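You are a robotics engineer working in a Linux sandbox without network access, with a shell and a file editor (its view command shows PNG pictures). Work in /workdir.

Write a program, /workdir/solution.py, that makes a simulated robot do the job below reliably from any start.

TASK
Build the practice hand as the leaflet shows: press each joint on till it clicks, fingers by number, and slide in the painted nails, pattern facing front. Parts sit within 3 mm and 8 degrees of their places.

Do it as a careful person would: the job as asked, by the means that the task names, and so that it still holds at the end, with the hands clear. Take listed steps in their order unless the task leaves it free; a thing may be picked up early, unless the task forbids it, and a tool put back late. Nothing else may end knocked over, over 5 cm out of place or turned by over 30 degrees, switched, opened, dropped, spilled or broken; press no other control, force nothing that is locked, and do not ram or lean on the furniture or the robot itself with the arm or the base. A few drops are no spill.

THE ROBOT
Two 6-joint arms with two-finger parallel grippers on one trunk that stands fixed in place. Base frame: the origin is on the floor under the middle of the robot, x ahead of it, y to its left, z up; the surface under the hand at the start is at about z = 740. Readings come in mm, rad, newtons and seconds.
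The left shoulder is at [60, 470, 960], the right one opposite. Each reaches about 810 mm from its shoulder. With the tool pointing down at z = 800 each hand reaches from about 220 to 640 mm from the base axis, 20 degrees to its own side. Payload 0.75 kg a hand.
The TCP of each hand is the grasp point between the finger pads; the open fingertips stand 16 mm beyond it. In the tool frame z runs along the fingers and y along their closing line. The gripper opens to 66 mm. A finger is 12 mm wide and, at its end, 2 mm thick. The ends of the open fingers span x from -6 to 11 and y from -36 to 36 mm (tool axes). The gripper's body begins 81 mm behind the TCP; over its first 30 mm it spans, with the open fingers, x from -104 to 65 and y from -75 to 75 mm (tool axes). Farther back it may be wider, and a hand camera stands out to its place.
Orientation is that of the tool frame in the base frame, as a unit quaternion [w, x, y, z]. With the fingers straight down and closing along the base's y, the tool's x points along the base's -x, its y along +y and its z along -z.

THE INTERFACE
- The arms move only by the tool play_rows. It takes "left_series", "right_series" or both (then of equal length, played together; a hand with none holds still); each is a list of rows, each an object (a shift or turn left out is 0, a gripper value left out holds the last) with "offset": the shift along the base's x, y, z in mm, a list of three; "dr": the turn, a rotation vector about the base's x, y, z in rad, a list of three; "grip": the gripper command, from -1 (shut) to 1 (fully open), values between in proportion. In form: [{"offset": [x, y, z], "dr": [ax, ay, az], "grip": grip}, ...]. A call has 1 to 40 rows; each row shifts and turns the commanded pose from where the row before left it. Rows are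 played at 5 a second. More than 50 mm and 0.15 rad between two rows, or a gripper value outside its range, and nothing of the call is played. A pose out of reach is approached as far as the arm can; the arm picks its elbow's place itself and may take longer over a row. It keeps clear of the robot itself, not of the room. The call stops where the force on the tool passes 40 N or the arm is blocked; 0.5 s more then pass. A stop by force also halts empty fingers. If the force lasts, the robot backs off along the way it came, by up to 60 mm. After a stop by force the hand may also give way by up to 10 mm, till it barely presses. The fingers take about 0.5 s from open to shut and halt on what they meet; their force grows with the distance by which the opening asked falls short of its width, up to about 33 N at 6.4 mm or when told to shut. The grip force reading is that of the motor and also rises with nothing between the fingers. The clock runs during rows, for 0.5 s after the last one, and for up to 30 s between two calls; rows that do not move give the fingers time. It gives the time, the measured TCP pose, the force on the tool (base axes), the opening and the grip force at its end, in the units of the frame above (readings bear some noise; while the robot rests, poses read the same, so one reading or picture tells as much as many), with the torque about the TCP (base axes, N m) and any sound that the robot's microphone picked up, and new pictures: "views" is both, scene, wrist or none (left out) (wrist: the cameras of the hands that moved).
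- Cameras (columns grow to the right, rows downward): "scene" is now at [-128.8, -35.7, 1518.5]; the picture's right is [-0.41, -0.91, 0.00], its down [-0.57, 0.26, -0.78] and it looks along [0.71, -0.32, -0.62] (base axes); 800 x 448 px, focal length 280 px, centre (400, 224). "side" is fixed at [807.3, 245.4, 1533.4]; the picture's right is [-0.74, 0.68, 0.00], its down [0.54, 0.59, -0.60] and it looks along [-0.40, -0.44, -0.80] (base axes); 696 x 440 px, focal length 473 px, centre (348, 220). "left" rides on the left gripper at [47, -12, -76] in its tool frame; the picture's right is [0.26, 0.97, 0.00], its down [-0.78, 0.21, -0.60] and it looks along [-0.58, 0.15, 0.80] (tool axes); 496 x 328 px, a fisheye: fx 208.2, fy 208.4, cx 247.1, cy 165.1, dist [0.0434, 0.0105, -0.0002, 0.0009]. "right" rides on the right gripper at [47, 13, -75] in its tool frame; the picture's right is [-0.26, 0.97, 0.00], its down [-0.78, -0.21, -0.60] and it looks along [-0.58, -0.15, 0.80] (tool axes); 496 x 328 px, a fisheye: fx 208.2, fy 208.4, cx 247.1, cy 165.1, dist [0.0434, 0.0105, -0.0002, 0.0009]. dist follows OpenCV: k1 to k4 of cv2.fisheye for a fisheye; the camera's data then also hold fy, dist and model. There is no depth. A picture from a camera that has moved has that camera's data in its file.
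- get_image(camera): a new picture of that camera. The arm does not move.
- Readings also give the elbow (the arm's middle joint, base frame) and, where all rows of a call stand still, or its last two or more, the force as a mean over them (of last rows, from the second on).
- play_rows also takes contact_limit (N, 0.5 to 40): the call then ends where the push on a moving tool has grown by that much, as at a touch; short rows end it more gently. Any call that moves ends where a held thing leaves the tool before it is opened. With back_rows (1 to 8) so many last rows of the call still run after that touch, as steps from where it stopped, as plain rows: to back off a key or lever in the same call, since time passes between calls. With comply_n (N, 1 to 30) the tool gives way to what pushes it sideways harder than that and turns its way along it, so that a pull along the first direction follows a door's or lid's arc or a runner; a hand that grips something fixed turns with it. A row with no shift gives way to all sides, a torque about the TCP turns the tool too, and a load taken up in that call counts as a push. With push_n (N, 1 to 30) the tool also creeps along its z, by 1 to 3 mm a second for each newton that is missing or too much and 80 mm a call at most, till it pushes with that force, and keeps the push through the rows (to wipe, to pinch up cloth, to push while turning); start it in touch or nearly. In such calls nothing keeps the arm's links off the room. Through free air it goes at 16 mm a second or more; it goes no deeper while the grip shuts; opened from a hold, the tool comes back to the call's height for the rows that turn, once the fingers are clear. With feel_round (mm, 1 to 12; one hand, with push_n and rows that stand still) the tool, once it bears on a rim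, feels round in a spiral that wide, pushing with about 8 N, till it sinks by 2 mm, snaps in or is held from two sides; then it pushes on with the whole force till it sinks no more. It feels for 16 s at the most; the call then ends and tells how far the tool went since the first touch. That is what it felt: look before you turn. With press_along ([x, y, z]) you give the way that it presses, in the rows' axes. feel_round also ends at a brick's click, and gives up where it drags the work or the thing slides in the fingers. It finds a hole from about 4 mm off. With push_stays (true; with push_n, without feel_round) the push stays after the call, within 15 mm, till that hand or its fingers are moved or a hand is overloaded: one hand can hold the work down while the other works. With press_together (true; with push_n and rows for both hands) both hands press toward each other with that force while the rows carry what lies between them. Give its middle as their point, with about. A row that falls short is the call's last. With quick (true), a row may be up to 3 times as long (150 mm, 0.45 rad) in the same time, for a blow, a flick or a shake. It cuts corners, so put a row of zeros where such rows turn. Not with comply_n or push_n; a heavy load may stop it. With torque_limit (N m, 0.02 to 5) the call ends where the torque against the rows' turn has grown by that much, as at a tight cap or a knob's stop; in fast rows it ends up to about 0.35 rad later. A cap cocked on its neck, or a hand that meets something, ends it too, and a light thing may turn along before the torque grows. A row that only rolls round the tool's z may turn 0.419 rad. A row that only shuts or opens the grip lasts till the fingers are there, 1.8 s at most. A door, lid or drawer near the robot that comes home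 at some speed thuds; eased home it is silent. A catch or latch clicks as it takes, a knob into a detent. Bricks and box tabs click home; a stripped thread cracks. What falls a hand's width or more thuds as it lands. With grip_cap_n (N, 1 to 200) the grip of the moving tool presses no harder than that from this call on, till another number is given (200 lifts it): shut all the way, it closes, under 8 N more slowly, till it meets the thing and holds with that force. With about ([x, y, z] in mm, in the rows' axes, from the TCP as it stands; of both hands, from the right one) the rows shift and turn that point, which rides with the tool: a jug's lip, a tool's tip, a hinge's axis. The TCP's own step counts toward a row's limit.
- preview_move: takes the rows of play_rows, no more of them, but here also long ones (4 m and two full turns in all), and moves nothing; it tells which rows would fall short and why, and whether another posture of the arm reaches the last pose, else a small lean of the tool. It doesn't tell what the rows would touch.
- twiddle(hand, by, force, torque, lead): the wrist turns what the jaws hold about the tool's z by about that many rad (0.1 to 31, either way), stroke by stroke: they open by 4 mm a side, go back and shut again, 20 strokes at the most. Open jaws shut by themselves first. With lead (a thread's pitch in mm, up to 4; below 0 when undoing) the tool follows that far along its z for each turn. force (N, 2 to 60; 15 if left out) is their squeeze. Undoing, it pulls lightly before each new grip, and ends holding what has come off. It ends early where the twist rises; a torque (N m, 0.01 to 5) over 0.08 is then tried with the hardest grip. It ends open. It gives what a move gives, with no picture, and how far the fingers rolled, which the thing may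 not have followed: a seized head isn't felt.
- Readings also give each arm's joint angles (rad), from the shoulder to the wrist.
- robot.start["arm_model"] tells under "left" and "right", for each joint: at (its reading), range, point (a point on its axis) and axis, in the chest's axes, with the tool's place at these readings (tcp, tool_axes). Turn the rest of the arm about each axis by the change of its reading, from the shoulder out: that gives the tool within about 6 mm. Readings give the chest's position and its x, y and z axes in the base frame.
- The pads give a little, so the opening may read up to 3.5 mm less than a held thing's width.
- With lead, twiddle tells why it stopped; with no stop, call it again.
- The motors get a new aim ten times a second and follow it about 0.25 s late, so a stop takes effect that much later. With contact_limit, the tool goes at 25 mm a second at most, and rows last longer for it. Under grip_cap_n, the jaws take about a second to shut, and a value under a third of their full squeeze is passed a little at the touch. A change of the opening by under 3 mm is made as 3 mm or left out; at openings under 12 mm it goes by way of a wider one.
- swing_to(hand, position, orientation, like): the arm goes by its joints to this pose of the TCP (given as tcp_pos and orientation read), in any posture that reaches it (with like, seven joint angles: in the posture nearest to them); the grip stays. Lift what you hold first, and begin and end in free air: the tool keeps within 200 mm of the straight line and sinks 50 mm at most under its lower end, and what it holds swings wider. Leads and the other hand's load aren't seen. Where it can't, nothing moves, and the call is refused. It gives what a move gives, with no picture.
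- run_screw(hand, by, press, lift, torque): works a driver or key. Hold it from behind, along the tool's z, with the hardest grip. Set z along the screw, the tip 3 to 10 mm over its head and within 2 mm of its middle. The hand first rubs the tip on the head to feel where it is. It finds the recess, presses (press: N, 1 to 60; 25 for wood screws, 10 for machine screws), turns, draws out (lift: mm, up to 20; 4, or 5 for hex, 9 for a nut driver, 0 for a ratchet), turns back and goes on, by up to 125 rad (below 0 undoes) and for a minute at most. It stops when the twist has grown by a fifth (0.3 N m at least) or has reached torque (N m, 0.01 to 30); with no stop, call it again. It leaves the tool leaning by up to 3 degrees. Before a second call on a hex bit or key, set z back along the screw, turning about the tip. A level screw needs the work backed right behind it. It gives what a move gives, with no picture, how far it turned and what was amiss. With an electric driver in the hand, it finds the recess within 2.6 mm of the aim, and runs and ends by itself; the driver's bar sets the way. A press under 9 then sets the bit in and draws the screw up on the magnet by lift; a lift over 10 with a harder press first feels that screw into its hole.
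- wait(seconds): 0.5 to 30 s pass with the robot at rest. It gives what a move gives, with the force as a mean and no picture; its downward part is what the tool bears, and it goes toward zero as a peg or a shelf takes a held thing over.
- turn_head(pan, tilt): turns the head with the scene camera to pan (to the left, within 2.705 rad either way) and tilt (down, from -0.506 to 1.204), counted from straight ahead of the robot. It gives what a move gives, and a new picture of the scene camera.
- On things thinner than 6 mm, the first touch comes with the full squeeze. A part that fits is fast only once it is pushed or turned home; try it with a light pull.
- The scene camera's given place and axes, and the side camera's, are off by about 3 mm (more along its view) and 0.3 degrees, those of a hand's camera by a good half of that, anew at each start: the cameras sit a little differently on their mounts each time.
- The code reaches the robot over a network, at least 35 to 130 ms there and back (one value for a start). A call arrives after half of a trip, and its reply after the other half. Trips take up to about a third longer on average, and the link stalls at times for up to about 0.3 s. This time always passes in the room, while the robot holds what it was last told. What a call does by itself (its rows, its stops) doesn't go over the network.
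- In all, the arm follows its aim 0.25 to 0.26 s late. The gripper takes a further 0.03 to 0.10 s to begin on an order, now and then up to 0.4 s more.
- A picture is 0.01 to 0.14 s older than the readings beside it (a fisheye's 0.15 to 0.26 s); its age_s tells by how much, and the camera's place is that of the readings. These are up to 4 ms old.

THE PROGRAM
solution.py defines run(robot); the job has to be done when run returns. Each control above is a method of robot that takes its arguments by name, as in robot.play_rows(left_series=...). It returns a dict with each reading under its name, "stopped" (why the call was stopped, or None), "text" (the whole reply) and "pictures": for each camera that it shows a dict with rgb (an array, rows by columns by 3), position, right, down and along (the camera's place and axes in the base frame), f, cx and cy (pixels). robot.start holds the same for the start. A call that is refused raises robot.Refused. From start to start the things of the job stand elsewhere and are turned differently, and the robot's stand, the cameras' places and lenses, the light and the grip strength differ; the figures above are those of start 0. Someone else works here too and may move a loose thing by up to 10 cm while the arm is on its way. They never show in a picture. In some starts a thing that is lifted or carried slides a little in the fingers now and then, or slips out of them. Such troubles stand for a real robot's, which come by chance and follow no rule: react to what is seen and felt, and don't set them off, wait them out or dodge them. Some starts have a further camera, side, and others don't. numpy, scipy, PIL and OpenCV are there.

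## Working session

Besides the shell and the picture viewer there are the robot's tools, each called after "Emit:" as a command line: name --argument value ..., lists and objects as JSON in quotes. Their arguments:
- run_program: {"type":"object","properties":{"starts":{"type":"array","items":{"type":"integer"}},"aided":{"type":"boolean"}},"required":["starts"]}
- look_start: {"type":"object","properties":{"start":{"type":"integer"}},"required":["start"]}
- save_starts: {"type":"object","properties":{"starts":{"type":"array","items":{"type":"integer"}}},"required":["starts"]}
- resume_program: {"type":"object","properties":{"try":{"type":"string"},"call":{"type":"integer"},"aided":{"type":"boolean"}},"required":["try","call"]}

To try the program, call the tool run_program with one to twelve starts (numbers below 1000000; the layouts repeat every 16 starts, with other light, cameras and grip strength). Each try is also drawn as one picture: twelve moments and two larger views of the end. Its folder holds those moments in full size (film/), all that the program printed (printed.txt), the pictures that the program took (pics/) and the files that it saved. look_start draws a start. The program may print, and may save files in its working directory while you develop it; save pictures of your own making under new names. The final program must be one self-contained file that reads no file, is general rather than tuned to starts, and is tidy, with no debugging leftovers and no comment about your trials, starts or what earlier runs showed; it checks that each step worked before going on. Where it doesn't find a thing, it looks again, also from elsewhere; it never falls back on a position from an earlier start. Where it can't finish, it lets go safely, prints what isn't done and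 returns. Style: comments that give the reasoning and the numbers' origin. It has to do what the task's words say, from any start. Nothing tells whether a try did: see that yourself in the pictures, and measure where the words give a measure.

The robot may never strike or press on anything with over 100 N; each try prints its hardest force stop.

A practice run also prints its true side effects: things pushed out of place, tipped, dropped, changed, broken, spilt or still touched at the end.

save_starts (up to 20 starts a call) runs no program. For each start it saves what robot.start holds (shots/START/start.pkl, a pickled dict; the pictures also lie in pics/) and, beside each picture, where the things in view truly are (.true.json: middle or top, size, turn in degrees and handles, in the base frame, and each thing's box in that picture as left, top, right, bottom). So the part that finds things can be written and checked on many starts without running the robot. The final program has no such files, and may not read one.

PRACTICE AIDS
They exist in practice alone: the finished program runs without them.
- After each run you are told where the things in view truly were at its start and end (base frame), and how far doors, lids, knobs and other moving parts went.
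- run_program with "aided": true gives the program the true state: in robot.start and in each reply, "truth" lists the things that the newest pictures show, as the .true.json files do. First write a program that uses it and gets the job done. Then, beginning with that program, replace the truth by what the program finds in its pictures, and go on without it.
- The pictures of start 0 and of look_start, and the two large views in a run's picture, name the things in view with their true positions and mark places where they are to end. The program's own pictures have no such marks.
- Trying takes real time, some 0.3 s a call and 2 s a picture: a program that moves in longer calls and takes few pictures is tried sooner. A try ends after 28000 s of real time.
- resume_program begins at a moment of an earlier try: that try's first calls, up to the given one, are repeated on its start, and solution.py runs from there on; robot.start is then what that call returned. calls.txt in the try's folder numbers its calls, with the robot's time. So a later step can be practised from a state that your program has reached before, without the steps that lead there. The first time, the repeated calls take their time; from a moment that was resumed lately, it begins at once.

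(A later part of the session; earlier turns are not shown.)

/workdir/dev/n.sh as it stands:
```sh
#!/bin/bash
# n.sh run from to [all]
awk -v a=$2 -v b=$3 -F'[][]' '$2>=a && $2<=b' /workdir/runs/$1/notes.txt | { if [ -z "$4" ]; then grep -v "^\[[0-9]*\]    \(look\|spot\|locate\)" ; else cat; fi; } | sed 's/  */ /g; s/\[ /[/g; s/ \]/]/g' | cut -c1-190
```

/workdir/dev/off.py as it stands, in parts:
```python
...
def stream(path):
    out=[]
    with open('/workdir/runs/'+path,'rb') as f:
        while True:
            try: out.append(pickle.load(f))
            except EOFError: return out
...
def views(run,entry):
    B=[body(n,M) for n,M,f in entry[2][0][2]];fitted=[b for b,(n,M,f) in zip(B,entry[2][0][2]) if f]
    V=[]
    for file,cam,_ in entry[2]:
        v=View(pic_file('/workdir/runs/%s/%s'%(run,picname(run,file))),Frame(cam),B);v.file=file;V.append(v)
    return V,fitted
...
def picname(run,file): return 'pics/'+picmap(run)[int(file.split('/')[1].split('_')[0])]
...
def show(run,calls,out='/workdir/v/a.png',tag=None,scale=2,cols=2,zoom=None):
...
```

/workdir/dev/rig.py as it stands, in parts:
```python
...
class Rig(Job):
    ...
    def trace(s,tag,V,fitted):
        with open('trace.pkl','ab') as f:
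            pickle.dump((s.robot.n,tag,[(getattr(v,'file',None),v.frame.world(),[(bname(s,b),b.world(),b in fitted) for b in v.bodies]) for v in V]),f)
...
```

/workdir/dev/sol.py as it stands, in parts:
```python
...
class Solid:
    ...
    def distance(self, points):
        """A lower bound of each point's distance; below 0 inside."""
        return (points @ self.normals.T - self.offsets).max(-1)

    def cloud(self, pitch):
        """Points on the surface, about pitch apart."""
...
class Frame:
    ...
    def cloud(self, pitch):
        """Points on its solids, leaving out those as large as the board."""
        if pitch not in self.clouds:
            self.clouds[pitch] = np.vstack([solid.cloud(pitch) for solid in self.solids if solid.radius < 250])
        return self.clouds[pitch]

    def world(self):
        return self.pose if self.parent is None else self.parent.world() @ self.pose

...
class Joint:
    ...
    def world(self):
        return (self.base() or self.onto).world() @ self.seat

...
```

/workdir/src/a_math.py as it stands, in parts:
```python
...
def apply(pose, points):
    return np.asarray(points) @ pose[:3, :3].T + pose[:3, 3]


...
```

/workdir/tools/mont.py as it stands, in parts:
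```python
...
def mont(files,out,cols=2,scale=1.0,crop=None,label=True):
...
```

View /workdir/v/a.png

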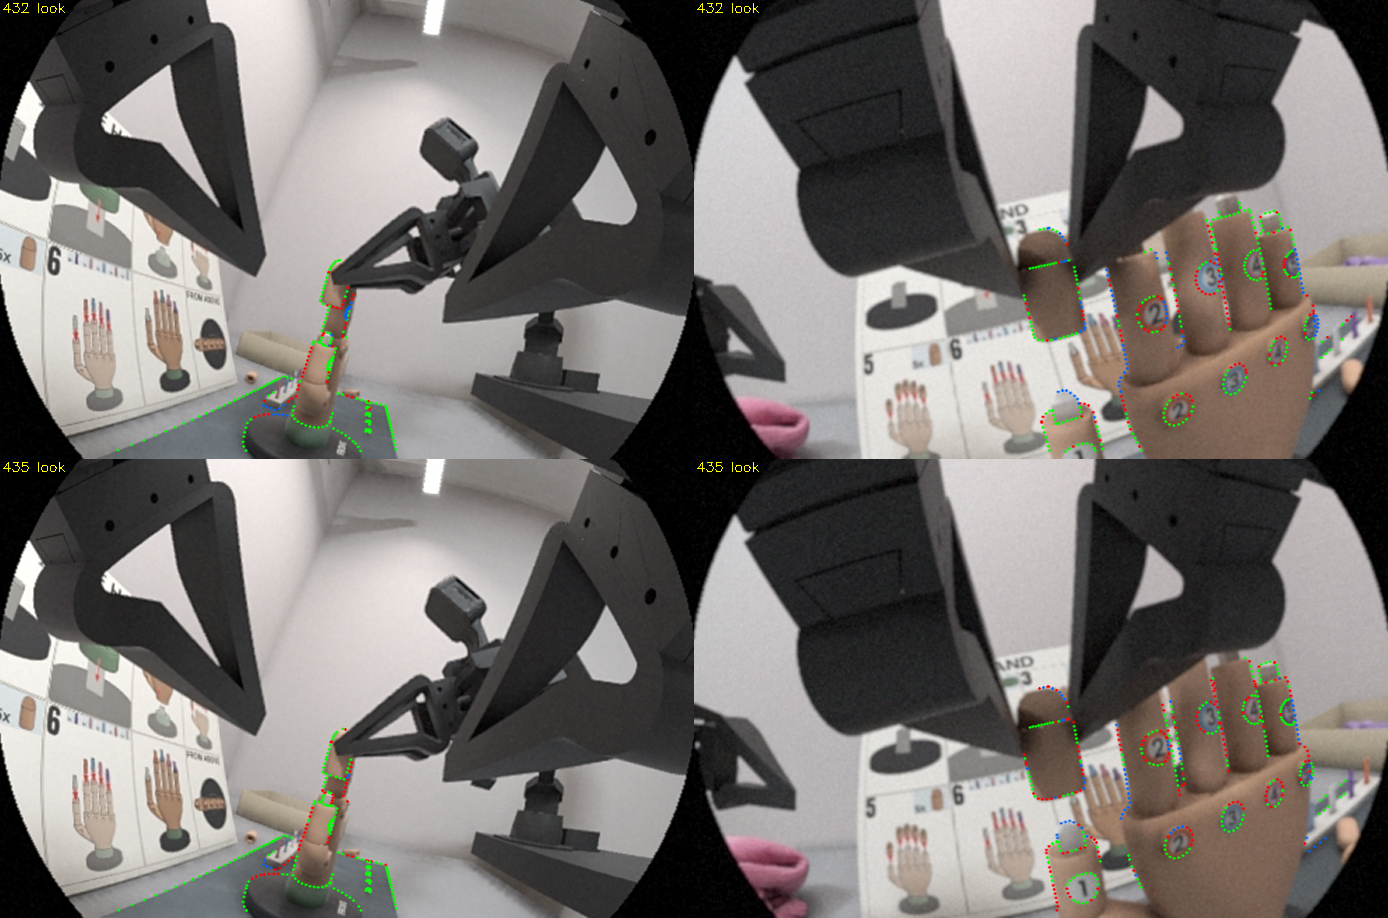

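```bash
cd /workdir && dev/n.sh 039_start20 455 490 all | cut -c1-170; grep -B1 -A1 "heard" runs/039_start20/notes.txt | grep bear | cut -c1-100
```

```text
[461] look l board 84/97 stand 19/24 palm 17/21 finger1 25/36 [-0.1 0.2 0. 0. 0. -0.] stand [-3.7 -4.4 1.4]
[462] locate tip 52/83 [0.1 0.1 -0.1 -0.3 -0.3 -0.5]
[462] look r board 97/116 stand 19/25 palm 83/119 finger3 23/31 finger2 33/57 finger1 80/113 finger4 18/19 finger5 27/37 tip 51/83 [0.1 0.5 0.1 -0. 0. -0.] stand [-3.6 -4
[462] check [-0.6 0.2 -1.9 1. 0.5 0.6]
[463] to 12.5 [0.1 0.6 13.] [-0.1 6.9 10.7]
[464] to 10.5 [0.3 0.6 11.4] [1.5 9.9 10.3]
[465] to 7.0 [0.4 0.6 7.8] [2.4 7.8 10.9]
[466] to 0.0 [0.3 0.6 3.2] [1.2 7.3 12.1]
[467] to 0.0 [0.2 0.4 0.2] [-3.4 1.5 14.9]
[468] bear 6.0 [0.3 0.5 0.1] [1.5 11.2 14.4] [-0.6 -1.2 -0.6]
[469] bear 12.0 [0.3 0.5 -0.1] [-2.6 4.5 18.3] [-0.8 -1.3 -0.5]
[470] bear 18.0 [0.2 0.5 -0.2] [-1.1 7.3 24.8] [-0.8 -1.4 -0.5]
[471] bear 24.0 [0.3 0.9 -0.2] [-3.2 3.4 29.7] [-0.9 -1.6 -0.5]
[472] bear 29.0 [0.2 1.2 -0.3] [-1.8 8.6 33.9] [-1.3 -1.9 -0.3]
[473] bear 33.0 [0.3 1.1 -0.5] [-4.6 2.9 37.4] [-1.4 -2.1 -0.2]
[474] TEXT ['stopped in row 3 (right hand): the force on the tool passed its limit at 40 N (the readings are from after the stop); the commanded pose is now the measured 
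[475] look l board 85/97 stand 20/24 palm 17/20 finger2 5/9 finger1 14/19 [-0. 0.5 0.1 0.1 0. -0.1] stand [-3.8 -4.6 1.4]
[476] locate tip 27/61 FAILED [0.1 -0.3 -0.1 -1.2 1.8 0.3]
[476] locate tip 31/65 FAILED [0.2 -1. -4.4 -4.6 1.7 0.4] [14, -22, -25, -10, -12, -13, -32]
[476] TROUBLE the tip is not in the jaws as it was
[478] ===== tip 1 t=926
[481] stand? [14. 0. 31. 2. 3. 7. 2. 7.] [25. 4. 106. 40. 37. 77. 31. 37.]
[481] look r board 14/25 palm 31/106 finger3 2/40 finger2 3/37 finger1 7/77 finger4 2/31 finger5 7/37 [0.4 -0.1 -0.9 -0.1 0. -0.1] stand [-4.1 -5.2 -0.5]
[482] watch az-90 t72 220.0
[484] stand? [85. 5. 4. 0. 1. 4. 0. 0.] [95. 25. 22. 0. 5. 36. 9. 1.]
[484] look l board 85/95 stand 5/25 palm 4/22 finger1 4/36 finger4 0/9 [-0.2 0.5 -0.2 -0. -0. -0.] stand [-4. -4.5 -1.1]
[485] locate tip 48/82 [-0.1 0.3 -1.1 2.5 1.1 -0.7] [34, 2, -20, -12, 6, -2, 13, 6, -7, -2]
[485] look r board 97/116 stand 5/26 palm 8/114 finger3 12/42 finger2 7/61 finger1 8/99 finger4 3/37 finger5 23/45 tip 43/76 [0.6 0. 0.4 0.1 0.2 -0.] stand [-4. -4.8 -1.4
[485] miss [4.7 -3.5 1.1 -1.5 3.1 0.1]
[487] stand? [86. 2. 4. 0. 7. 2. 7. 0.] [98. 25. 21. 4. 16. 37. 10. 0.]
[487] look l board 86/98 stand 2/25 palm 4/21 finger2 7/16 finger1 2/37 finger4 7/10 [0.3 0.7 0.1 0.1 -0. 0.2] stand [-3.8 -4.8 -0.8]
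[488] locate tip 40/81 FAILED [-0.3 0.1 -0.3 1. 1. -1.9]
[488] locate tip 38/80 FAILED [-0.3 0.1 -0.3 1.2 0.9 -1.9] [16, -25, -23, -1, 1, -44, -60]
[488] TROUBLE the tip is not in the jaws as it was
[490] ===== tip 1 t=960
[138] bear 24.0 [1.2 0.5 0.9] [ 9.7 -7.6 18.9] [-2.2 -0.9  1.6]
[139] bear 29.0 [1.7 0.9 0.2] [ 3.3 -5.5 23.1] [-2.6 -0.8  1.7]
[230] bear 6.0 [0.7 0.2 1.7] [-5.1  5.5  5.9] [-1.8 -2.2  0.3]
[231] bear 12.0 [0.8 0.9 0.7] [-5.5  7.6 12. ] [-1.8 -2.3  0.3]
[268] bear 12.0 [-0.4 -0.2  1.5] [-2.7 -2.2 14. ] [ 0.9 -0.2  0.1]
[269] bear 18.0 [-0.4  0.2  0.4] [ 8.8  4.7 20.3] [ 1.1 -0.1 -0.2]
[341] bear 6.0 [-0.7 -0.   1. ] [-3.8 -3.7  5.7] [ 0.3 -0.7  2.1]
[342] bear 12.0 [-0.4  0.2 -0.1] [-3.1 -1.9 12.5] [ 0.4 -0.3  2.1]
[377] bear 12.0 [-0.3  0.1  1.6] [-0.2  0.3 12.9] [ 0.5 -0.8  1.6]
[378] bear 18.0 [-0.2  0.2  0.4] [-0.1  0.1 17.5] [ 0.6 -0.7  1.3]
[411] bear 12.0 [-0.9  0.1  1.2] [ 0.5  0.8 13.1] [ 0.8 -1.   0.2]
[412] bear 18.0 [-1.   0.6  0.3] [ 6.7  3.6 20.8] [ 0.9 -1.1 -0.1]
```

```bash
cd /workdir && dev/n.sh 039_start17 0 600 | grep -v " to \| bear \| eased\|in hand\|watch\|found\|gripped" | tail -75;  grep -A1 "heard" runs/039_start17/notes.txt | grep bear | cut -c1-100
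```

```text
[36] ===== cuff t=54
[36] cuff [488. 82.9 758.7] left 2.8 az-20 t15 [-0. -1.3 21.6]
[50] put [1. -0.2 0.1 0. -0.2 0.] [5.2 -4.5 4.8] at [345. 40. 750.8] az-164 t16
[52] cuff [345. 40. 750.8] right 0.3 az104 t37 [2. -0. 21.5]
[68] miss [3.5 -1.8 4.2 0.1 -0.3 -0.8]
[71] miss [1.1 0.3 4.4 0.4 -0.2 -0.2]
[84] check [-0.1 0.5 -0.1 -0.5 1. 0.5]
[99] on cuff [-0.1 0.4 0.2 0.8 0.9 -1.7]
[102] ===== palm t=228
[102] palm [589.2 123.6 790.2] left 1.9 az-89 t60 [-1.7 0. 73.]
[119] miss [-6.9 -1.3 -2.3 0.1 0.9 0.7]
[122] miss [2.3 -0.1 7. 0. -0.2 0.2]
[125] miss [-1.6 2. -4.3 0.5 0.2 -0.4]
[128] miss [0.8 -2.7 3.2 -0.2 0.1 0.3]
[147] check [1.8 0.5 2.6 -0.4 -0.5 0.1]
[167] check [0.2 0.5 1.7 1.2 0.7 -0.]
[173] TEXT ['heard: snap'] None
[174] on palm [1.9 -1.7 0.5 0.3 -1.5 0.8]
[177] ===== finger 1 t=357
[177] finger 1 [400.6 -274.6 749.2] right 5.0 az124 t14H [0. 9.7 20.2]
[180] replan 0.0 3.0 [-0.1 -1.3 -2.2 3. 1.7 -0.9]
[180] finger 1 [400.3 -275.3 747.4] right 6.2 az-13 t0 [0.8 13.1 14.6] makeshift
[194] put [-0.5 0.8 -2.5 1.1 -0.6 0.3] [1.3 2.2 7.4] at [390. -60. 749.] az-15 t4 lying
[196] finger 1 [390. -60. 749.] left 2.5 az-89 t30H [0. 7.8 28.5]
[199] replan 0.0 6.0 [-0.3 1.9 -3.2 -4.9 -1.5 0.1]
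[199] finger 1 [389.9 -58.7 747.1] left 5.5 az-88 t58 [0. 9.4 20.7]
[216] put [-0.6 -1.2 -0.9 -0.7 -1. 0.1] [-5. 3.4 2.4] at [390. 40. 753.9] az-102 t37H
[218] finger 1 [390. 40. 753.9] left 0.0 az0 t30 [0.5 0.1 20.1]
[233] miss [2.8 4.7 0.4 0.3 0.7 -0.6]
[236] miss [-2.5 -2.6 2.4 0.2 0. -0.2]
[255] check [1.9 -1.4 4.5 -0.1 -0.8 -0.8]
[275] check [1.4 -1.5 4.4 2.1 2.1 1.]
[295] check [0.1 1.8 0.9 0.2 -0.3 -0.1]
[296] TROUBLE the finger 1 does not line up
[298] ===== finger 1 t=582
[305] miss [0.4 -1.6 4.4 0.3 -0.2 -0.]
[324] check [0.6 -1.6 3.9 -0.2 -0.2 -0.1]
[344] check [2.1 -1.8 5.3 2.7 -0.5 4.6]
[352] check [-0.5 0.4 0.8 -0.3 -0.2 0.4]
[362] TEXT ['heard: snap'] None
[363] on finger 1 [0.7 0.1 -1.8 -0.5 -0.1 -0.]
[366] ===== finger 2 t=694
[366] finger 2 [476.8 -158.3 769.8] right 1.1 az0 t45 [-0. -1.1 40.7]
[388] miss [-0.4 -1. 0. -0.3 -0.2 0.4]
[407] check [-0.9 0.4 -1.4 -0.9 -0.1 -0.3]
[413] TEXT ['heard: snap'] None
[414] on finger 2 [-0.4 0. 0.8 0.4 0.4 0.8]
[417] ===== finger 3 t=788
[417] finger 3 [477.1 -318.3 774.4] right 0.0 az76 t30 [-0.5 0.1 20.1]
[433] miss [2.8 -0.6 2.2 0.3 -0.3 -1.5]
[439] check [0.6 0.3 0.5 0.2 0.2 -2.8]
[446] TEXT ['heard: snap'] None
[447] on finger 3 [0. -0.7 0.4 0.5 0.4 3.5]
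[450] ===== finger 4 t=852
[450] finger 4 [476.8 -198.4 771.8] right 0.3 az88 t37 [0.2 -0. 28.1]
[470] miss [5.3 -0.4 -1.6 0.6 -0.2 -0.4]
[473] miss [-1.2 2.6 0.5 -0.4 -0.1 -0.4]
[480] check [0.9 0.6 2.2 -0.4 0.3 -1.4]
[487] TEXT ['heard: snap'] None
[488] on finger 4 [-0.6 -0.1 0.5 -0.2 0.5 1.3]
[491] ===== finger 5 t=925
[491] finger 5 [476.8 -238.3 765.4] right 0.0 az90 t30 [-0.5 0. 20.1]
[507] miss [0.6 -0.7 2.7 0.2 -3. 139.4]
[507] TROUBLE the finger 5 lies askew in the jaws
[509] ===== finger 5 t=963
[516] miss [82. 70.5 8.5 -4.7 1.4 0.2]
[516] TROUBLE the finger 5 lies askew in the jaws
[518] ===== finger 5 t=988
[522] TEXT ['right hand out of reach, approached as far as the arm can: row 6 (row 6: joint 5 at its end (1 is at the shoulder); short by 4.0 mm and 0.0 rad)'] None
[522] TROUBLE the right hand was stopped: out of reach
[524] ===== finger 5 t=1000
[173] bear 18.0 [ 2.6 -0.7 -0.3] [ 7.  -5.2 17.6] [-2.5 -0.1  1.4]
[362] bear 29.0 [ 0.   1.1 -2.9] [-1.3  6.4 24.9] [-0.   0.5  0.1]
[413] bear 12.0 [-0.1  0.5  0.5] [-2.9 -2.8 14.6] [ 0.3 -0.8  0.7]
[446] bear 18.0 [ 0.1  0.6 -0.1] [ 4.4  4.2 20.8] [ 0.7 -0.7  3.3]
[487] bear 24.0 [-0.3  0.2 -0.2] [ 0.6  0.  25. ] [1.3 0.4 1. ]
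```

```bash
cd /workdir && python dev/off.py 039_start20 462 476 -t look -s 3 -c 2 -z 75; python - <<'EOF'
import sys;sys.path.insert(0,'dev')
from off import *
show('039_start20',[476],'/workdir/v/b.png','locate',3,2,75)
a=cv2.imread('v/a.png');b=cv2.imread('v/b.png');cv2.imwrite('v/a.png',np.vstack([a,b[:a.shape[0]]]))
for n,k,kw,r in stream('039_start20/calls.pkl'):
    if 427<=n<=456 and 'right_series' in kw:
        rows=kw['right_series'];print(n,len(rows),np.sum([x.get('offset',[0,0,0]) for x in rows],0),r['right_tcp_pos'],r['right_wrist_force'],r['right_gripper_width'],r['right_finger_force'])
EOF
```

```text
427 18 [ -0.37 275.76 135.57] [532.0, 28.3, 932.4] [-5.5, -8.8, -0.3] 17.7 33.3
428 1 [0. 0. 0.] [532.0, 28.4, 932.4] [-6.1, -9.3, 0.3] 17.7 32.6
429 7 [  6.98 -14.2    7.57] [535.9, 16.5, 924.6] [6.3, 10.2, -0.5] 17.7 32.7
432 1 [0. 0. 0.] [536.3, 15.8, 925.6] [4.5, 7.8, -0.2] 17.7 33.0
433 7 [-11.24  13.29 -23.54] [531.0, 22.4, 917.7] [-4.5, -8.6, 1.0] 17.8 33.3
435 1 [0. 0. 0.] [531.0, 22.4, 917.7] [-4.5, -8.8, 0.9] 17.7 32.8
436 4 [-1.03 -1.39 -2.77] [531.1, 22.7, 917.4] [4.1, 8.4, 3.9] 17.7 33.1
437 4 [-0.68 -0.28 -1.21] [531.1, 22.7, 917.4] [3.6, 5.7, 4.3] 17.7 33.0
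438 4 [-1.88  0.47 -4.58] [530.9, 22.6, 917.3] [2.9, 4.2, 5.7] 17.7 32.6
439 4 [-0.71 -0.55 -3.99] [530.7, 22.9, 917.3] [2.7, 5.6, 7.9] 17.7 32.9
440 5 [-0.82 -1.21 -9.96] [530.5, 22.3, 914.5] [4.1, 4.4, 9.0] 17.7 33.0
441 7 [ 1.08  1.98 23.36] [526.2, 23.2, 915.2] [-2.2, -8.1, -0.7] 17.7 32.8
442 6 [10.78 -8.84  1.42] [527.6, 23.9, 914.9] [2.0, 6.9, 0.9] 17.7 33.5
443 5 [ 3.17 -1.96 -5.18] [528.8, 24.9, 914.9] [0.9, 6.8, 3.6] 17.7 32.5
444 4 [ 1.8  -2.29  3.85] [528.8, 24.6, 915.0] [0.4, 5.9, 1.8] 17.7 32.8
445 4 [ 2.17 -2.51 -2.06] [529.1, 24.7, 915.0] [0.4, 7.5, 1.4] 17.7 32.6
446 4 [ 1.59 -2.74 -4.46] [529.2, 24.6, 914.8] [0.3, 7.0, 3.8] 17.7 33.5
447 5 [ 0.94 -2.92  6.23] [529.0, 24.0, 914.7] [4.3, 12.3, 0.1] 17.7 32.6
448 4 [ 1.98 -2.35 -0.75] [528.9, 23.5, 914.9] [4.1, 14.3, 1.9] 17.7 32.8
449 4 [ 1.71 -1.79 -1.49] [529.0, 23.7, 914.6] [2.9, 12.5, 2.2] 17.7 33.3
450 4 [ 2.63 -3.24 -1.79] [529.2, 23.6, 914.6] [2.0, 12.7, 2.9] 17.7 33.5
451 4 [ 1.36 -2.21 -2.18] [529.1, 23.0, 914.8] [1.3, 10.6, 2.8] 17.7 32.7
452 4 [ 2.46 -2.85 -4.63] [529.2, 22.9, 914.6] [0.2, 11.3, 4.3] 17.7 33.1
454 1 [0. 0. 0.] [529.4, 22.8, 914.6] [-0.4, 10.8, 4.4] 17.7 33.2
455 9 [ -6.89   8.75 -12.  ] [529.9, 24.8, 912.9] [-7.1, -3.0, 5.9] 17.7 33.7
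456 4 [-1.33 -1.43  5.4 ] [529.6, 24.5, 913.0] [4.2, 14.1, 5.0] 17.7 33.1
```

View /workdir/v/a.png

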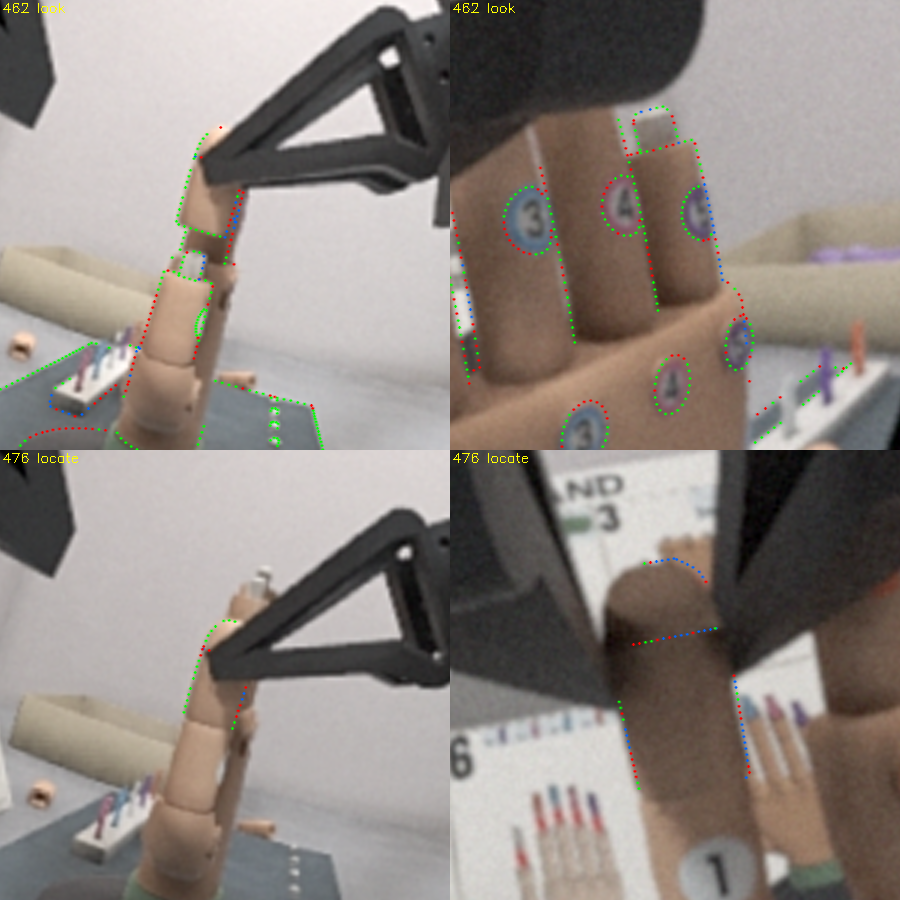

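```bash
cd /workdir && ls runs/039_start20 | head -30; sed -n 431,436p runs/039_start20/calls.txt | cut -c1-300; grep -h "heard" runs/*/notes.txt runs/*/printed.txt | grep -o "heard[^']*" | sort | uniq -c; cat dev/t32.py
```

```text
calls.pkl
calls.txt
film
film.png
notes.txt
pics
printed.txt
s0036.pkl
s0095.pkl
s0143.pkl
s0235.pkl
s0273.pkl
s0308.pkl
s0346.pkl
s0382.pkl
s0416.pkl
s0478.pkl
s0490.pkl
s0496.pkl
solution.py
trace.pkl
431 863.4 s play_rows
432 864.2 s play_rows
433 866.6 s play_rows
434 867.3 s play_rows
435 868.2 s play_rows
436 869.7 s play_rows
     22 heard: snap
from off import *
run,a,b,h=sys.argv[1],int(sys.argv[2]),int(sys.argv[3]),sys.argv[4];prev=None
for n,k,kw,r in stream(run+'/calls.pkl'):
    if a<=n<=b and h+'_series' in kw:
        q=np.delete(r[h+'_joint angles'],2);p=np.array(r[h+'_tcp_pos']);ask=sum(np.array(x.get('offset',[0,0,0])) for x in kw[h+'_series'])
        if prev: 
            J=jacobian(h,q);print(n,'ask',ask.round(1),'got',(p-prev[1]).round(1),'dq ask',(np.linalg.solve(J,np.r_[ask,0,0,0])*1000).round(),'got',((q-prev[0])*1000).round())
        prev=q,p
print(q)
```

```bash
cd /workdir && python dev/t32.py 039_start20 427 467 right | sed 's/  */ /g'; echo;  python dev/t32.py 039_start17 230 296 left | sed 's/  */ /g' | head -50
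```

```text
428 ask [0. 0. 0.] got [0. 0.1 0. ] dq ask [-0. -0. -0. 0. -0. -0.] got [0. 0. 0. 0. 0. 0.]
429 ask [ 7. -14.2 7.6] got [ 3.9 -11.9 -7.8] dq ask [-24. -52. 74. -11. -32. 10.] got [-15. -31. 89. -32. -37. 78.]
432 ask [0. 0. 0.] got [ 0.4 -0.7 1. ] dq ask [-0. -0. -0. 0. -0. -0.] got [-2. -2. 1. 0. -1. 2.]
433 ask [-11.2 13.3 -23.5] got [-5.3 6.6 -7.9] dq ask [ 29. 57. -31. -19. 11. 44.] got [ 16. 36. -48. 12. 35. -40.]
435 ask [0. 0. 0.] got [0. 0. 0.] dq ask [-0. -0. -0. 0. -0. -0.] got [0. 0. 0. 0. 0. 0.]
436 ask [-1. -1.4 -2.8] got [ 0.1 0.3 -0.3] dq ask [ 0. -6. 22. -9. -8. 16.] got [ 1. -1. 8. -20. -6. 9.]
437 ask [-0.7 -0.3 -1.2] got [0. 0. 0.] dq ask [ 1. -2. 8. -4. -2. 7.] got [ 0. 0. 2. -4. -1. 3.]
438 ask [-1.9 0.5 -4.6] got [-0.2 -0.1 -0.1] dq ask [ 3. 2. 11. -8. -4. 16.] got [ 2. -2. 7. -9. -2. 14.]
439 ask [-0.7 -0.5 -4. ] got [-0.2 0.3 0. ] dq ask [ 1. 0. 13. -8. -6. 15.] got [ 2. 0. 7. -12. -5. 14.]
440 ask [ -0.8 -1.2 -10. ] got [-0.2 -0.6 -2.8] dq ask [ 0. 5. 24. -19. -13. 32.] got [ 0. -7. 28. -24. -18. 35.]
441 ask [ 1.1 2. 23.4] got [-4.3 0.9 0.7] dq ask [ 0. -15. -50. 38. 34. -67.] got [ 2. 0. -26. 63. 26. -59.]
442 ask [10.8 -8.8 1.4] got [ 1.4 0.7 -0.3] dq ask [-24. -12. 19. -1. -24. -8.] got [ -2. 0. 3. -4. -12. -9.]
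443 ask [ 3.2 -2. -5.2] got [1.2 1. 0. ] dq ask [ -7. 6. 6. -7. -11. 9.] got [ -2. -2. 7. -12. -16. 2.]
444 ask [ 1.8 -2.3 3.8] got [ 0. -0.3 0.1] dq ask [ -5. -10. 6. 3. -2. -7.] got [-2. -2. 2. 5. -1. 0.]
445 ask [ 2.2 -2.5 -2.1] got [0.3 0.1 0. ] dq ask [ -6. -3. 12. -5. -10. 7.] got [-1. -3. 7. 0. -9. 0.]
446 ask [ 1.6 -2.7 -4.5] got [ 0.1 -0.1 -0.2] dq ask [ -5. -2. 20. -11. -13. 16.] got [ -2. -7. 17. -10. -14. 8.]
447 ask [ 0.9 -2.9 6.2] got [-0.2 -0.6 -0.1] dq ask [ -4. -18. 13. 4. -1. -8.] got [ -2. -9. 14. 1. -10. 0.]
448 ask [ 2. -2.4 -0.8] got [-0.1 -0.5 0.2] dq ask [-5. -4. 10. -3. -7. 4.] got [-2. -7. 13. -1. -9. 0.]
449 ask [ 1.7 -1.8 -1.5] got [ 0.1 0.2 -0.3] dq ask [-4. -1. 7. -4. -7. 4.] got [ 0. -1. 5. -6. -7. 6.]
450 ask [ 2.6 -3.2 -1.8] got [ 0.2 -0.1 0. ] dq ask [ -7. -4. 14. -6. -11. 7.] got [-1. -6. 10. -3. -9. 3.]
451 ask [ 1.4 -2.2 -2.2] got [-0.1 -0.6 0.2] dq ask [-4. -3. 13. -7. -8. 9.] got [ 0. -5. 13. -9. -9. 9.]
452 ask [ 2.5 -2.8 -4.6] got [ 0.1 -0.1 -0.2] dq ask [ -6. 1. 14. -11. -13. 14.] got [ -2. -5. 12. -10. -12. 12.]
454 ask [0. 0. 0.] got [ 0.2 -0.1 0. ] dq ask [-0. -0. -0. 0. -0. -0.] got [ 0. 0. 0. 0. -2. 0.]
455 ask [ -6.9 8.8 -12. ] got [ 0.5 2. -1.7] dq ask [ 18. 37. -33. -5. 12. 16.] got [ 14. 101. -213. 97. 170. -75.]
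456 ask [-1.3 -1.4 5.4] got [-0.3 -0.3 0.1] dq ask [ 1. -18. 17. 0. 1. -1.] got [ 0. -3. 7. -3. -4. 0.]
457 ask [-0.1 0.4 -5.2] got [ 0. -0.1 -0.2] dq ask [ 1. 7. 3. -6. -5. 11.] got [ 0. -7. 19. -14. -10. 12.]
458 ask [-0.6 0.1 -1.4] got [-0.1 0. -0.1] dq ask [ 1. 0. 4. -3. -2. 5.] got [ 0. 0. 2. -4. -2. 2.]
459 ask [-1.7 0.9 -3.7] got [ 0. -0.1 -0.3] dq ask [ 3. 3. 6. -5. -2. 11.] got [ 2. -2. 5. -5. -3. 12.]
460 ask [-0.6 -0.1 -3.4] got [ 0. -0.1 -0.4] dq ask [ 1. 1. 9. -5. -5. 11.] got [ 0. 0. 3. -3. -2. 7.]
462 ask [0. 0. 0.] got [ 0. 0. -0.1] dq ask [-0. -0. -0. 0. -0. -0.] got [ 0. 0. 0. -2. 0. 0.]
463 ask [-1.9 0.9 -7.7] got [-0.2 0. -3.5] dq ask [ 4. 8. 11. -11. -7. 21.] got [ 0. 0. 13. -11. -7. 21.]
464 ask [-0.6 0.1 -2.5] got [ 0. -0.3 -1.6] dq ask [ 1. 2. 5. -4. -3. 7.] got [ 0. 2. 7. -6. -4. 9.]
465 ask [-0.6 0.3 -4.4] got [-0.1 -0.1 -3.6] dq ask [ 1. 5. 5. -6. -4. 11.] got [ 0. 3. 3. -6. -5. 9.]
466 ask [-0.5 0.5 -7.8] got [-0.1 0.1 -4.7] dq ask [ 1. 11. 5. -9. -7. 17.] got [ 1. 5. 9. -12. -5. 19.]
467 ask [-0.6 0.3 -3.2] got [-0.2 0.1 -3. ] dq ask [ 1. 4. 3. -4. -3. 8.] got [ 0. 6. 2. -5. -4. 5.]
[ 1.03 1.01 0.79 -1.05 0.99 1.49]

233 ask [0. 0. 0.] got [-0.6 0. 0.9] dq ask [-0. -0. -0. 0. 0. 0.] got [ 2. -1. 4. 1. -2. 0.]
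234 ask [ 7.3 8.9 -15. ] got [ 5.8 7.3 -2.2] dq ask [-20. 14. 23. 17. -28. -38.] got [-19. 17. -30. 11. 35. -14.]
236 ask [0. 0. 0.] got [0.1 0. 0.1] dq ask [-0. -0. -0. -0. 0. 0.] got [ 0. 0. -2. 0. 0. 0.]
237 ask [-7.6 -6.3 1.7] got [-5. -5.4 -2.9] dq ask [ 17. -13. 19. -6. -12. 16.] got [ 12. 0. 9. -2. -10. 7.]
238 ask [ 5.4 6.5 -5.6] got [ 2.4 4.8 -5.4] dq ask [-15. 7. 6. 10. -7. -22.] got [ -9. 0. 18. 7. -13. -14.]
239 ask [-1.6 -6. -1.6] got [ 0.2 -1.4 1.8] dq ask [ 10. 15. -23. -6. 4. 15.] got [ 2. 0. -6. -2. 0. 5.]
240 ask [-1.7 0.5 -0.4] got [ 0.4 -0.4 -0.3] dq ask [ 1. -8. 18. 2. -9. -3.] got [ 0. 0. 2. 0. -3. 0.]
241 ask [-0.9 -0.7 -0.6] got [-1.9 -0.2 -4.3] dq ask [ 2. -1. 4. -0. -4. 1.] got [ 4. 0. 12. -1. -9. 0.]
242 ask [ 6.7 2.3 14.9] got [ 1.6 -1.7 18.8] dq ask [-10. 13. -74. -8. 61. 13.] got [ -2. 0. -59. -6. 58. 9.]
243 ask [-1.7 2.1 0. ] got [ 0.3 1. -3.9] dq ask [ -1. -15. 29. 3. -12. -7.] got [-2. 0. 10. 0. -9. 1.]
244 ask [-0.5 0.5 -3.3] got [-2.1 2.1 -8.2] dq ask [ -0. -1. 13. 3. -11. -5.] got [ 0. 2. 25. 2. -16. -3.]
245 ask [ -0.3 -5.9 -11.2] got [ 3.4 -2.5 -1.2] dq ask [ 9. 28. -17. -1. -14. 5.] got [ 0. 10. -16. 2. -7. -2.]
246 ask [-2.7 1. 10.4] got [-2.8 0.2 -0.8] dq ask [ 1. -24. 12. -3. 11. 7.] got [ 2. 0. -2. -5. 14. 9.]
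247 ask [ 4.6 4.8 -8.5] got [2.9 1.1 1.2] dq ask [-12. 11. 7. 9. -13. -20.] got [ -4. 0. 0. 5. -8. -11.]
248 ask [-3.2 -5.5 18.1] got [-1.2 -0.7 9.8] dq ask [ 11. -7. -47. -16. 47. 33.] got [ 2. -1. -33. -11. 40. 23.]
249 ask [-1.9 0.6 -3. ] got [ 1.1 -0.5 -1.5] dq ask [ 1. -9. 27. 3. -18. -6.] got [ 0. 0. 5. 0. -13. 0.]
250 ask [-2. -0.2 -0.8] got [-3.8 -0.8 -6.3] dq ask [ 2. -8. 18. 1. -10. -1.] got [ 5. 0. 21. 0. -10. 0.]
251 ask [ 5.2 6. -8.1] got [ 1.5 1.3 -3.2] dq ask [-14. 9. 9. 10. -12. -23.] got [ -3. 0. 14. 9. -16. -19.]
252 ask [ 0.4 0.5 -2.4] got [ 1. 1.1 -0.7] dq ask [-1. 2. 4. 2. -5. -4.] got [-4. 0. 4. 4. -5. -5.]
253 ask [-4.2 -4.8 0.2] got [-2.2 0.4 -6. ] dq ask [11. -2. 3. -5. -5. 12.] got [ 4. -2. 17. -2. -10. 1.]
255 ask [0. 0. 0.] got [-0.1 0. 0.3] dq ask [-0. -0. -0. 0. 0. 0.] got [0. 0. 0. 0. 0. 0.]
256 ask [ 4.5 -3.8 30. ] got [ 4.3 -3.8 26.2] dq ask [ 1. 19. -136. -24. 110. 47.] got [ 0. -5. -70. -11. 52. -1.]
257 ask [ -5.7 3.8 -12.2] got [-4.2 3.9 -9.7] dq ask [ 1. -26. 90. 15. -61. -26.] got [ 0. -34. 98. 11. -68. -25.]
258 ask [ -0.4 -1.1 -11.8] got [-1.8 -1.5 -6.8] dq ask [ 2. 13. 15. 6. -27. -10.] got [ 3. -1. 28. 9. -33. -10.]
259 ask [ 7.6 3.8 -9.7] got [ 2.7 0.5 -2.1] dq ask [-14. 28. -21. 9. -2. -19.] got [ -5. 7. -5. 10. -6. -21.]
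260 ask [-1.7 1.6 1.6] got [-0.2 1.1 -3.5] dq ask [ -0. -13. 20. 2. -6. -4.] got [-2. 0. 10. 2. -6. -5.]
261 ask [-3.4 -4.4 -2.1] got [-0.3 -0.2 -1.7] dq ask [10. 2. 4. -3. -9. 9.] got [ 2. 0. 7. 0. -9. 0.]
262 ask [ 2.6 -2.3 19.3] got [ 1.9 -2.3 20.7] dq ask [ 0. 5. -74. -16. 65. 30.] got [ 2. -2. -66. -19. 64. 34.]
263 ask [-2.3 1.6 0.6] got [-0.7 0.8 -4.3] dq ask [ 0. -16. 28. 3. -12. -5.] got [ 0. 0. 12. -2. -8. 0.]
264 ask [-0.7 0.4 -4.3] got [ 0. -0.6 -3. ] dq ask [ 0. -1. 16. 4. -14. -6.] got [ 0. 0. 11. 7. -16. -7.]
265 ask [ 3. 5.3 -4.9] got [-1.3 2.3 -6.7] dq ask [-11. 0. 16. 9. -12. -19.] got [ -2. 0. 22. 10. -11. -21.]
266 ask [-3.5 -4.6 -6.5] got [ 1. 0. -2.8] dq ask [ 10. 6. 10. -1. -19. 4.] got [ 0. 0. 11. 0. -19. 0.]
267 ask [-1.3 -1.5 -3.3] got [-1.6 -2.5 -1. ] dq ask [ 4. 3. 6. 1. -9. -0.] got [ 5. 0. 5. 0. -10. 0.]
268 ask [ 8.1 5.3 14.7] got [ 2.1 3.6 10.7] dq ask [-16. 4. -58. -6. 56. 6.] got [-10. -2. -35. -1. 52. 0.]
269 ask [-6.9 -5.7 -3.7] got [-0.8 -3.6 -1.8] dq ask [ 15. -7. 26. -3. -23. 9.] got [ 7. 0. 7. -2. -21. 6.]
270 ask [ 3.8 5.7 -3.4] got [ 0.1 1.9 -3.1] dq ask [-12. 1. 10. 9. -6. -19.] got [-2. 0. 11. 3. -5. -7.]
271 ask [-4.3 -4.6 -2.7] got [-0.1 -0.5 -1.7] dq ask [ 11. -0. 10. -3. -13. 8.] got [ 0. 0. 7. 0. -12. 0.]
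272 ask [-1.1 -0.7 -2.7] got [-1. -0.2 -3.4] dq ask [ 2. 0. 8. 1. -9. -2.] got [ 2. 0. 12. 0. -11. 0.]
273 ask [ 5.3 6.4 -6.3] got [-0.2 1.9 -6. ] dq ask [-15. 8. 6. 11. -8. -24.] got [ -2. 0. 19. 11. -14. -19.]
275 ask [0. 0. 0.] got [-0.1 0.2 -0.1] dq ask [-0. -0. -0. 0. 0. 0.] got [-2. 0. 0. 0. 0. 0.]
276 ask [-1.9 -9.3 7. ] got [ 1.8 -3.6 12.1] dq ask [ 15. 21. -64. -14. 36. 32.] got [ 7. 53. -157. -51. 143. 92.]
277 ask [ 3.5 7.3 -2.2] got [ 1. 3.1 -4.8] dq ask [-14. -8. 23. 9. -10. -21.] got [ -5. 0. 14. 5. -8. -12.]
278 ask [-3.6 -8.4 -2. ] got [-1.4 -4.3 2.1] dq ask [ 15. 16. -23. -8. 2. 20.] got [ 7. 5. -12. -5. 3. 10.]
279 ask [ 3.5 7.1 -0.4] got [ 1.6 1.6 -0.2] dq ask [-13. -10. 20. 8. -5. -18.] got [-3. 0. -2. 2. 0. -5.]
280 ask [-4.7 -4.5 1.7] got [-1.2 -2.1 0. ] dq ask [11. -7. 8. -5. -4. 12.] got [ 3. 0. 0. -2. -3. 5.]
281 ask [ 3.9 6.5 -3.4] got [ -1.4 3.7 -10.1] dq ask [-13. -3. 16. 8. -9. -20.] got [ -3. 0. 30. 11. -16. -14.]
282 ask [ 3.6 -2.1 13.8] got [ 3.7 -1.2 21.6] dq ask [ -1. 20. -85. -11. 61. 23.] got [ -4. 0. -68. -11. 59. 14.]
283 ask [-7.2 -4.3 3.5] got [-2.5 -0.8 -5.3] dq ask [ 14. -22. 30. -4. -12. 11.] got [ 5. 1. 12. -5. -8. 11.]
284 ask [ 3.8 4.6 -7.5] got [-0.1 0.5 -5.3] dq ask [-10. 6. 13. 8. -15. -18.] got [ 0. 0. 17. 3. -16. -9.]
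285 ask [ 1. 1. -5.8] got [ 1. 1.2 -4. ] dq ask [ -2. 5. 9. 4. -13. -8.] got [ -3. 0. 14. 6. -16. -9.]
```

```bash
cd /workdir && python - <<'EOF'
import sys;sys.path.insert(0,'dev')
from off import *
for e in stream('039_start20/trace.pkl'):
    if e[0] in(432,435,454,462) and e[1]=='look':
        V,F=views('039_start20',e);B=V[0].bodies
        print(e[0])
        for b in B:
            if b.name in('finger 1','finger 2','finger 3','palm') or b.name=='tip' and b.world()[2,3]>850:
                d=[min(s.distance(apply(inv(b.world())@j.world(),j.cloud(1.))).min() for s in b.solids) for j in B[-4:]]
                print('  ',b.name,b.world()[:3,3].round(1),np.degrees(Rotation.from_matrix(b.world()[:3,:3]).as_euler('xyz')).round(1),np.round(d[2:],1))
        print('  jaws',B[-1].world()[:3,3],B[-2].world()[:3,3])
EOF
python - <<'EOF'
import sys;sys.path.insert(0,'/workdir/dev')
from off import *
I=[]
for n,h in((432,'right'),(435,'right'),(454,'right'),(462,'right')):
    im=cv2.imread('/workdir/runs/039_start20/'+picname('039_start20','pics/%d_%s.png'%(n,h)))[::-1,::-1][100:300,200:400]
    I.append(cv2.resize((255*(im/255)**.55).astype(np.uint8),None,fx=3.5,fy=3.5,interpolation=cv2.INTER_CUBIC))
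mont(I,'/workdir/v/a.png',2)
EOF
```

```text
432
   palm [548.3 -39.7 787.9] [  0.2   0.3 -88.5] [40.2 30.1]
   finger 3 [547.7 -27.5 873. ] [  0.2   0.3 -88.5] [44.  18.8]
   tip [550.6  27.8 897.8] [  0.4   2.3 -88.4] [-0.1 -0.6]
   finger 2 [547.   -2.  873.2] [  0.2   0.3 -88.5] [25.1  4.9]
   finger 1 [546.3  33.1 840.4] [  0.2   0.4 -88.5] [35.5 35.3]
  jaws [543.02  18.05 926.79] [542.8   35.74 927.11]
435
   palm [548.1 -39.2 787.9] [  0.2   0.3 -88.2] [40.8 24.8]
   finger 3 [547.4 -26.9 873. ] [  0.2   0.3 -88.2] [48.9 22.9]
   tip [545.7  33.4 889.9] [  0.3   0.1 -87.9] [-0.2 -0.5]
   finger 2 [546.6  -1.4 873.2] [  0.2   0.3 -88.2] [29.7  8.8]
   finger 1 [545.6  33.6 840.3] [  0.2   0.4 -88.2] [27.1 27.6]
  jaws [538.31  24.66 919.16] [538.03  42.35 918.85]
454
   palm [545.6 -37.5 787.9] [  0.2   0.3 -88.5] [37.1 22. ]
   finger 3 [545.  -25.2 873. ] [  0.2   0.3 -88.5] [45.4 20.5]
   tip [544.4  34.9 887.1] [  1.9   0.2 -82.3] [-0.4 -0.4]
   finger 2 [544.3   0.3 873.2] [  0.2   0.3 -88.5] [27.3  7.1]
   finger 1 [543.6  35.2 840.4] [  0.1   0.5 -88.6] [24.2 24.6]
  jaws [537.19  25.24 916.07] [535.55  42.86 915.9 ]
462
   palm [545.5 -36.8 787.9] [  0.2   0.3 -88.6] [38.8 20.5]
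   finger 3 [544.9 -24.6 873. ] [  0.2   0.3 -88.6] [49.2 22.1]
   tip [544.1  35.2 884.6] [  0.6  -0.4 -89.2] [-0.4 -0.3]
   finger 2 [544.3   0.9 873.2] [  0.2   0.3 -88.6] [29.7  7.7]
   finger 1 [543.6  35.8 840.4] [  0.1   0.6 -88.7] [21.8 22.2]
  jaws [536.59  26.55 913.85] [536.81  44.25 913.64]
```

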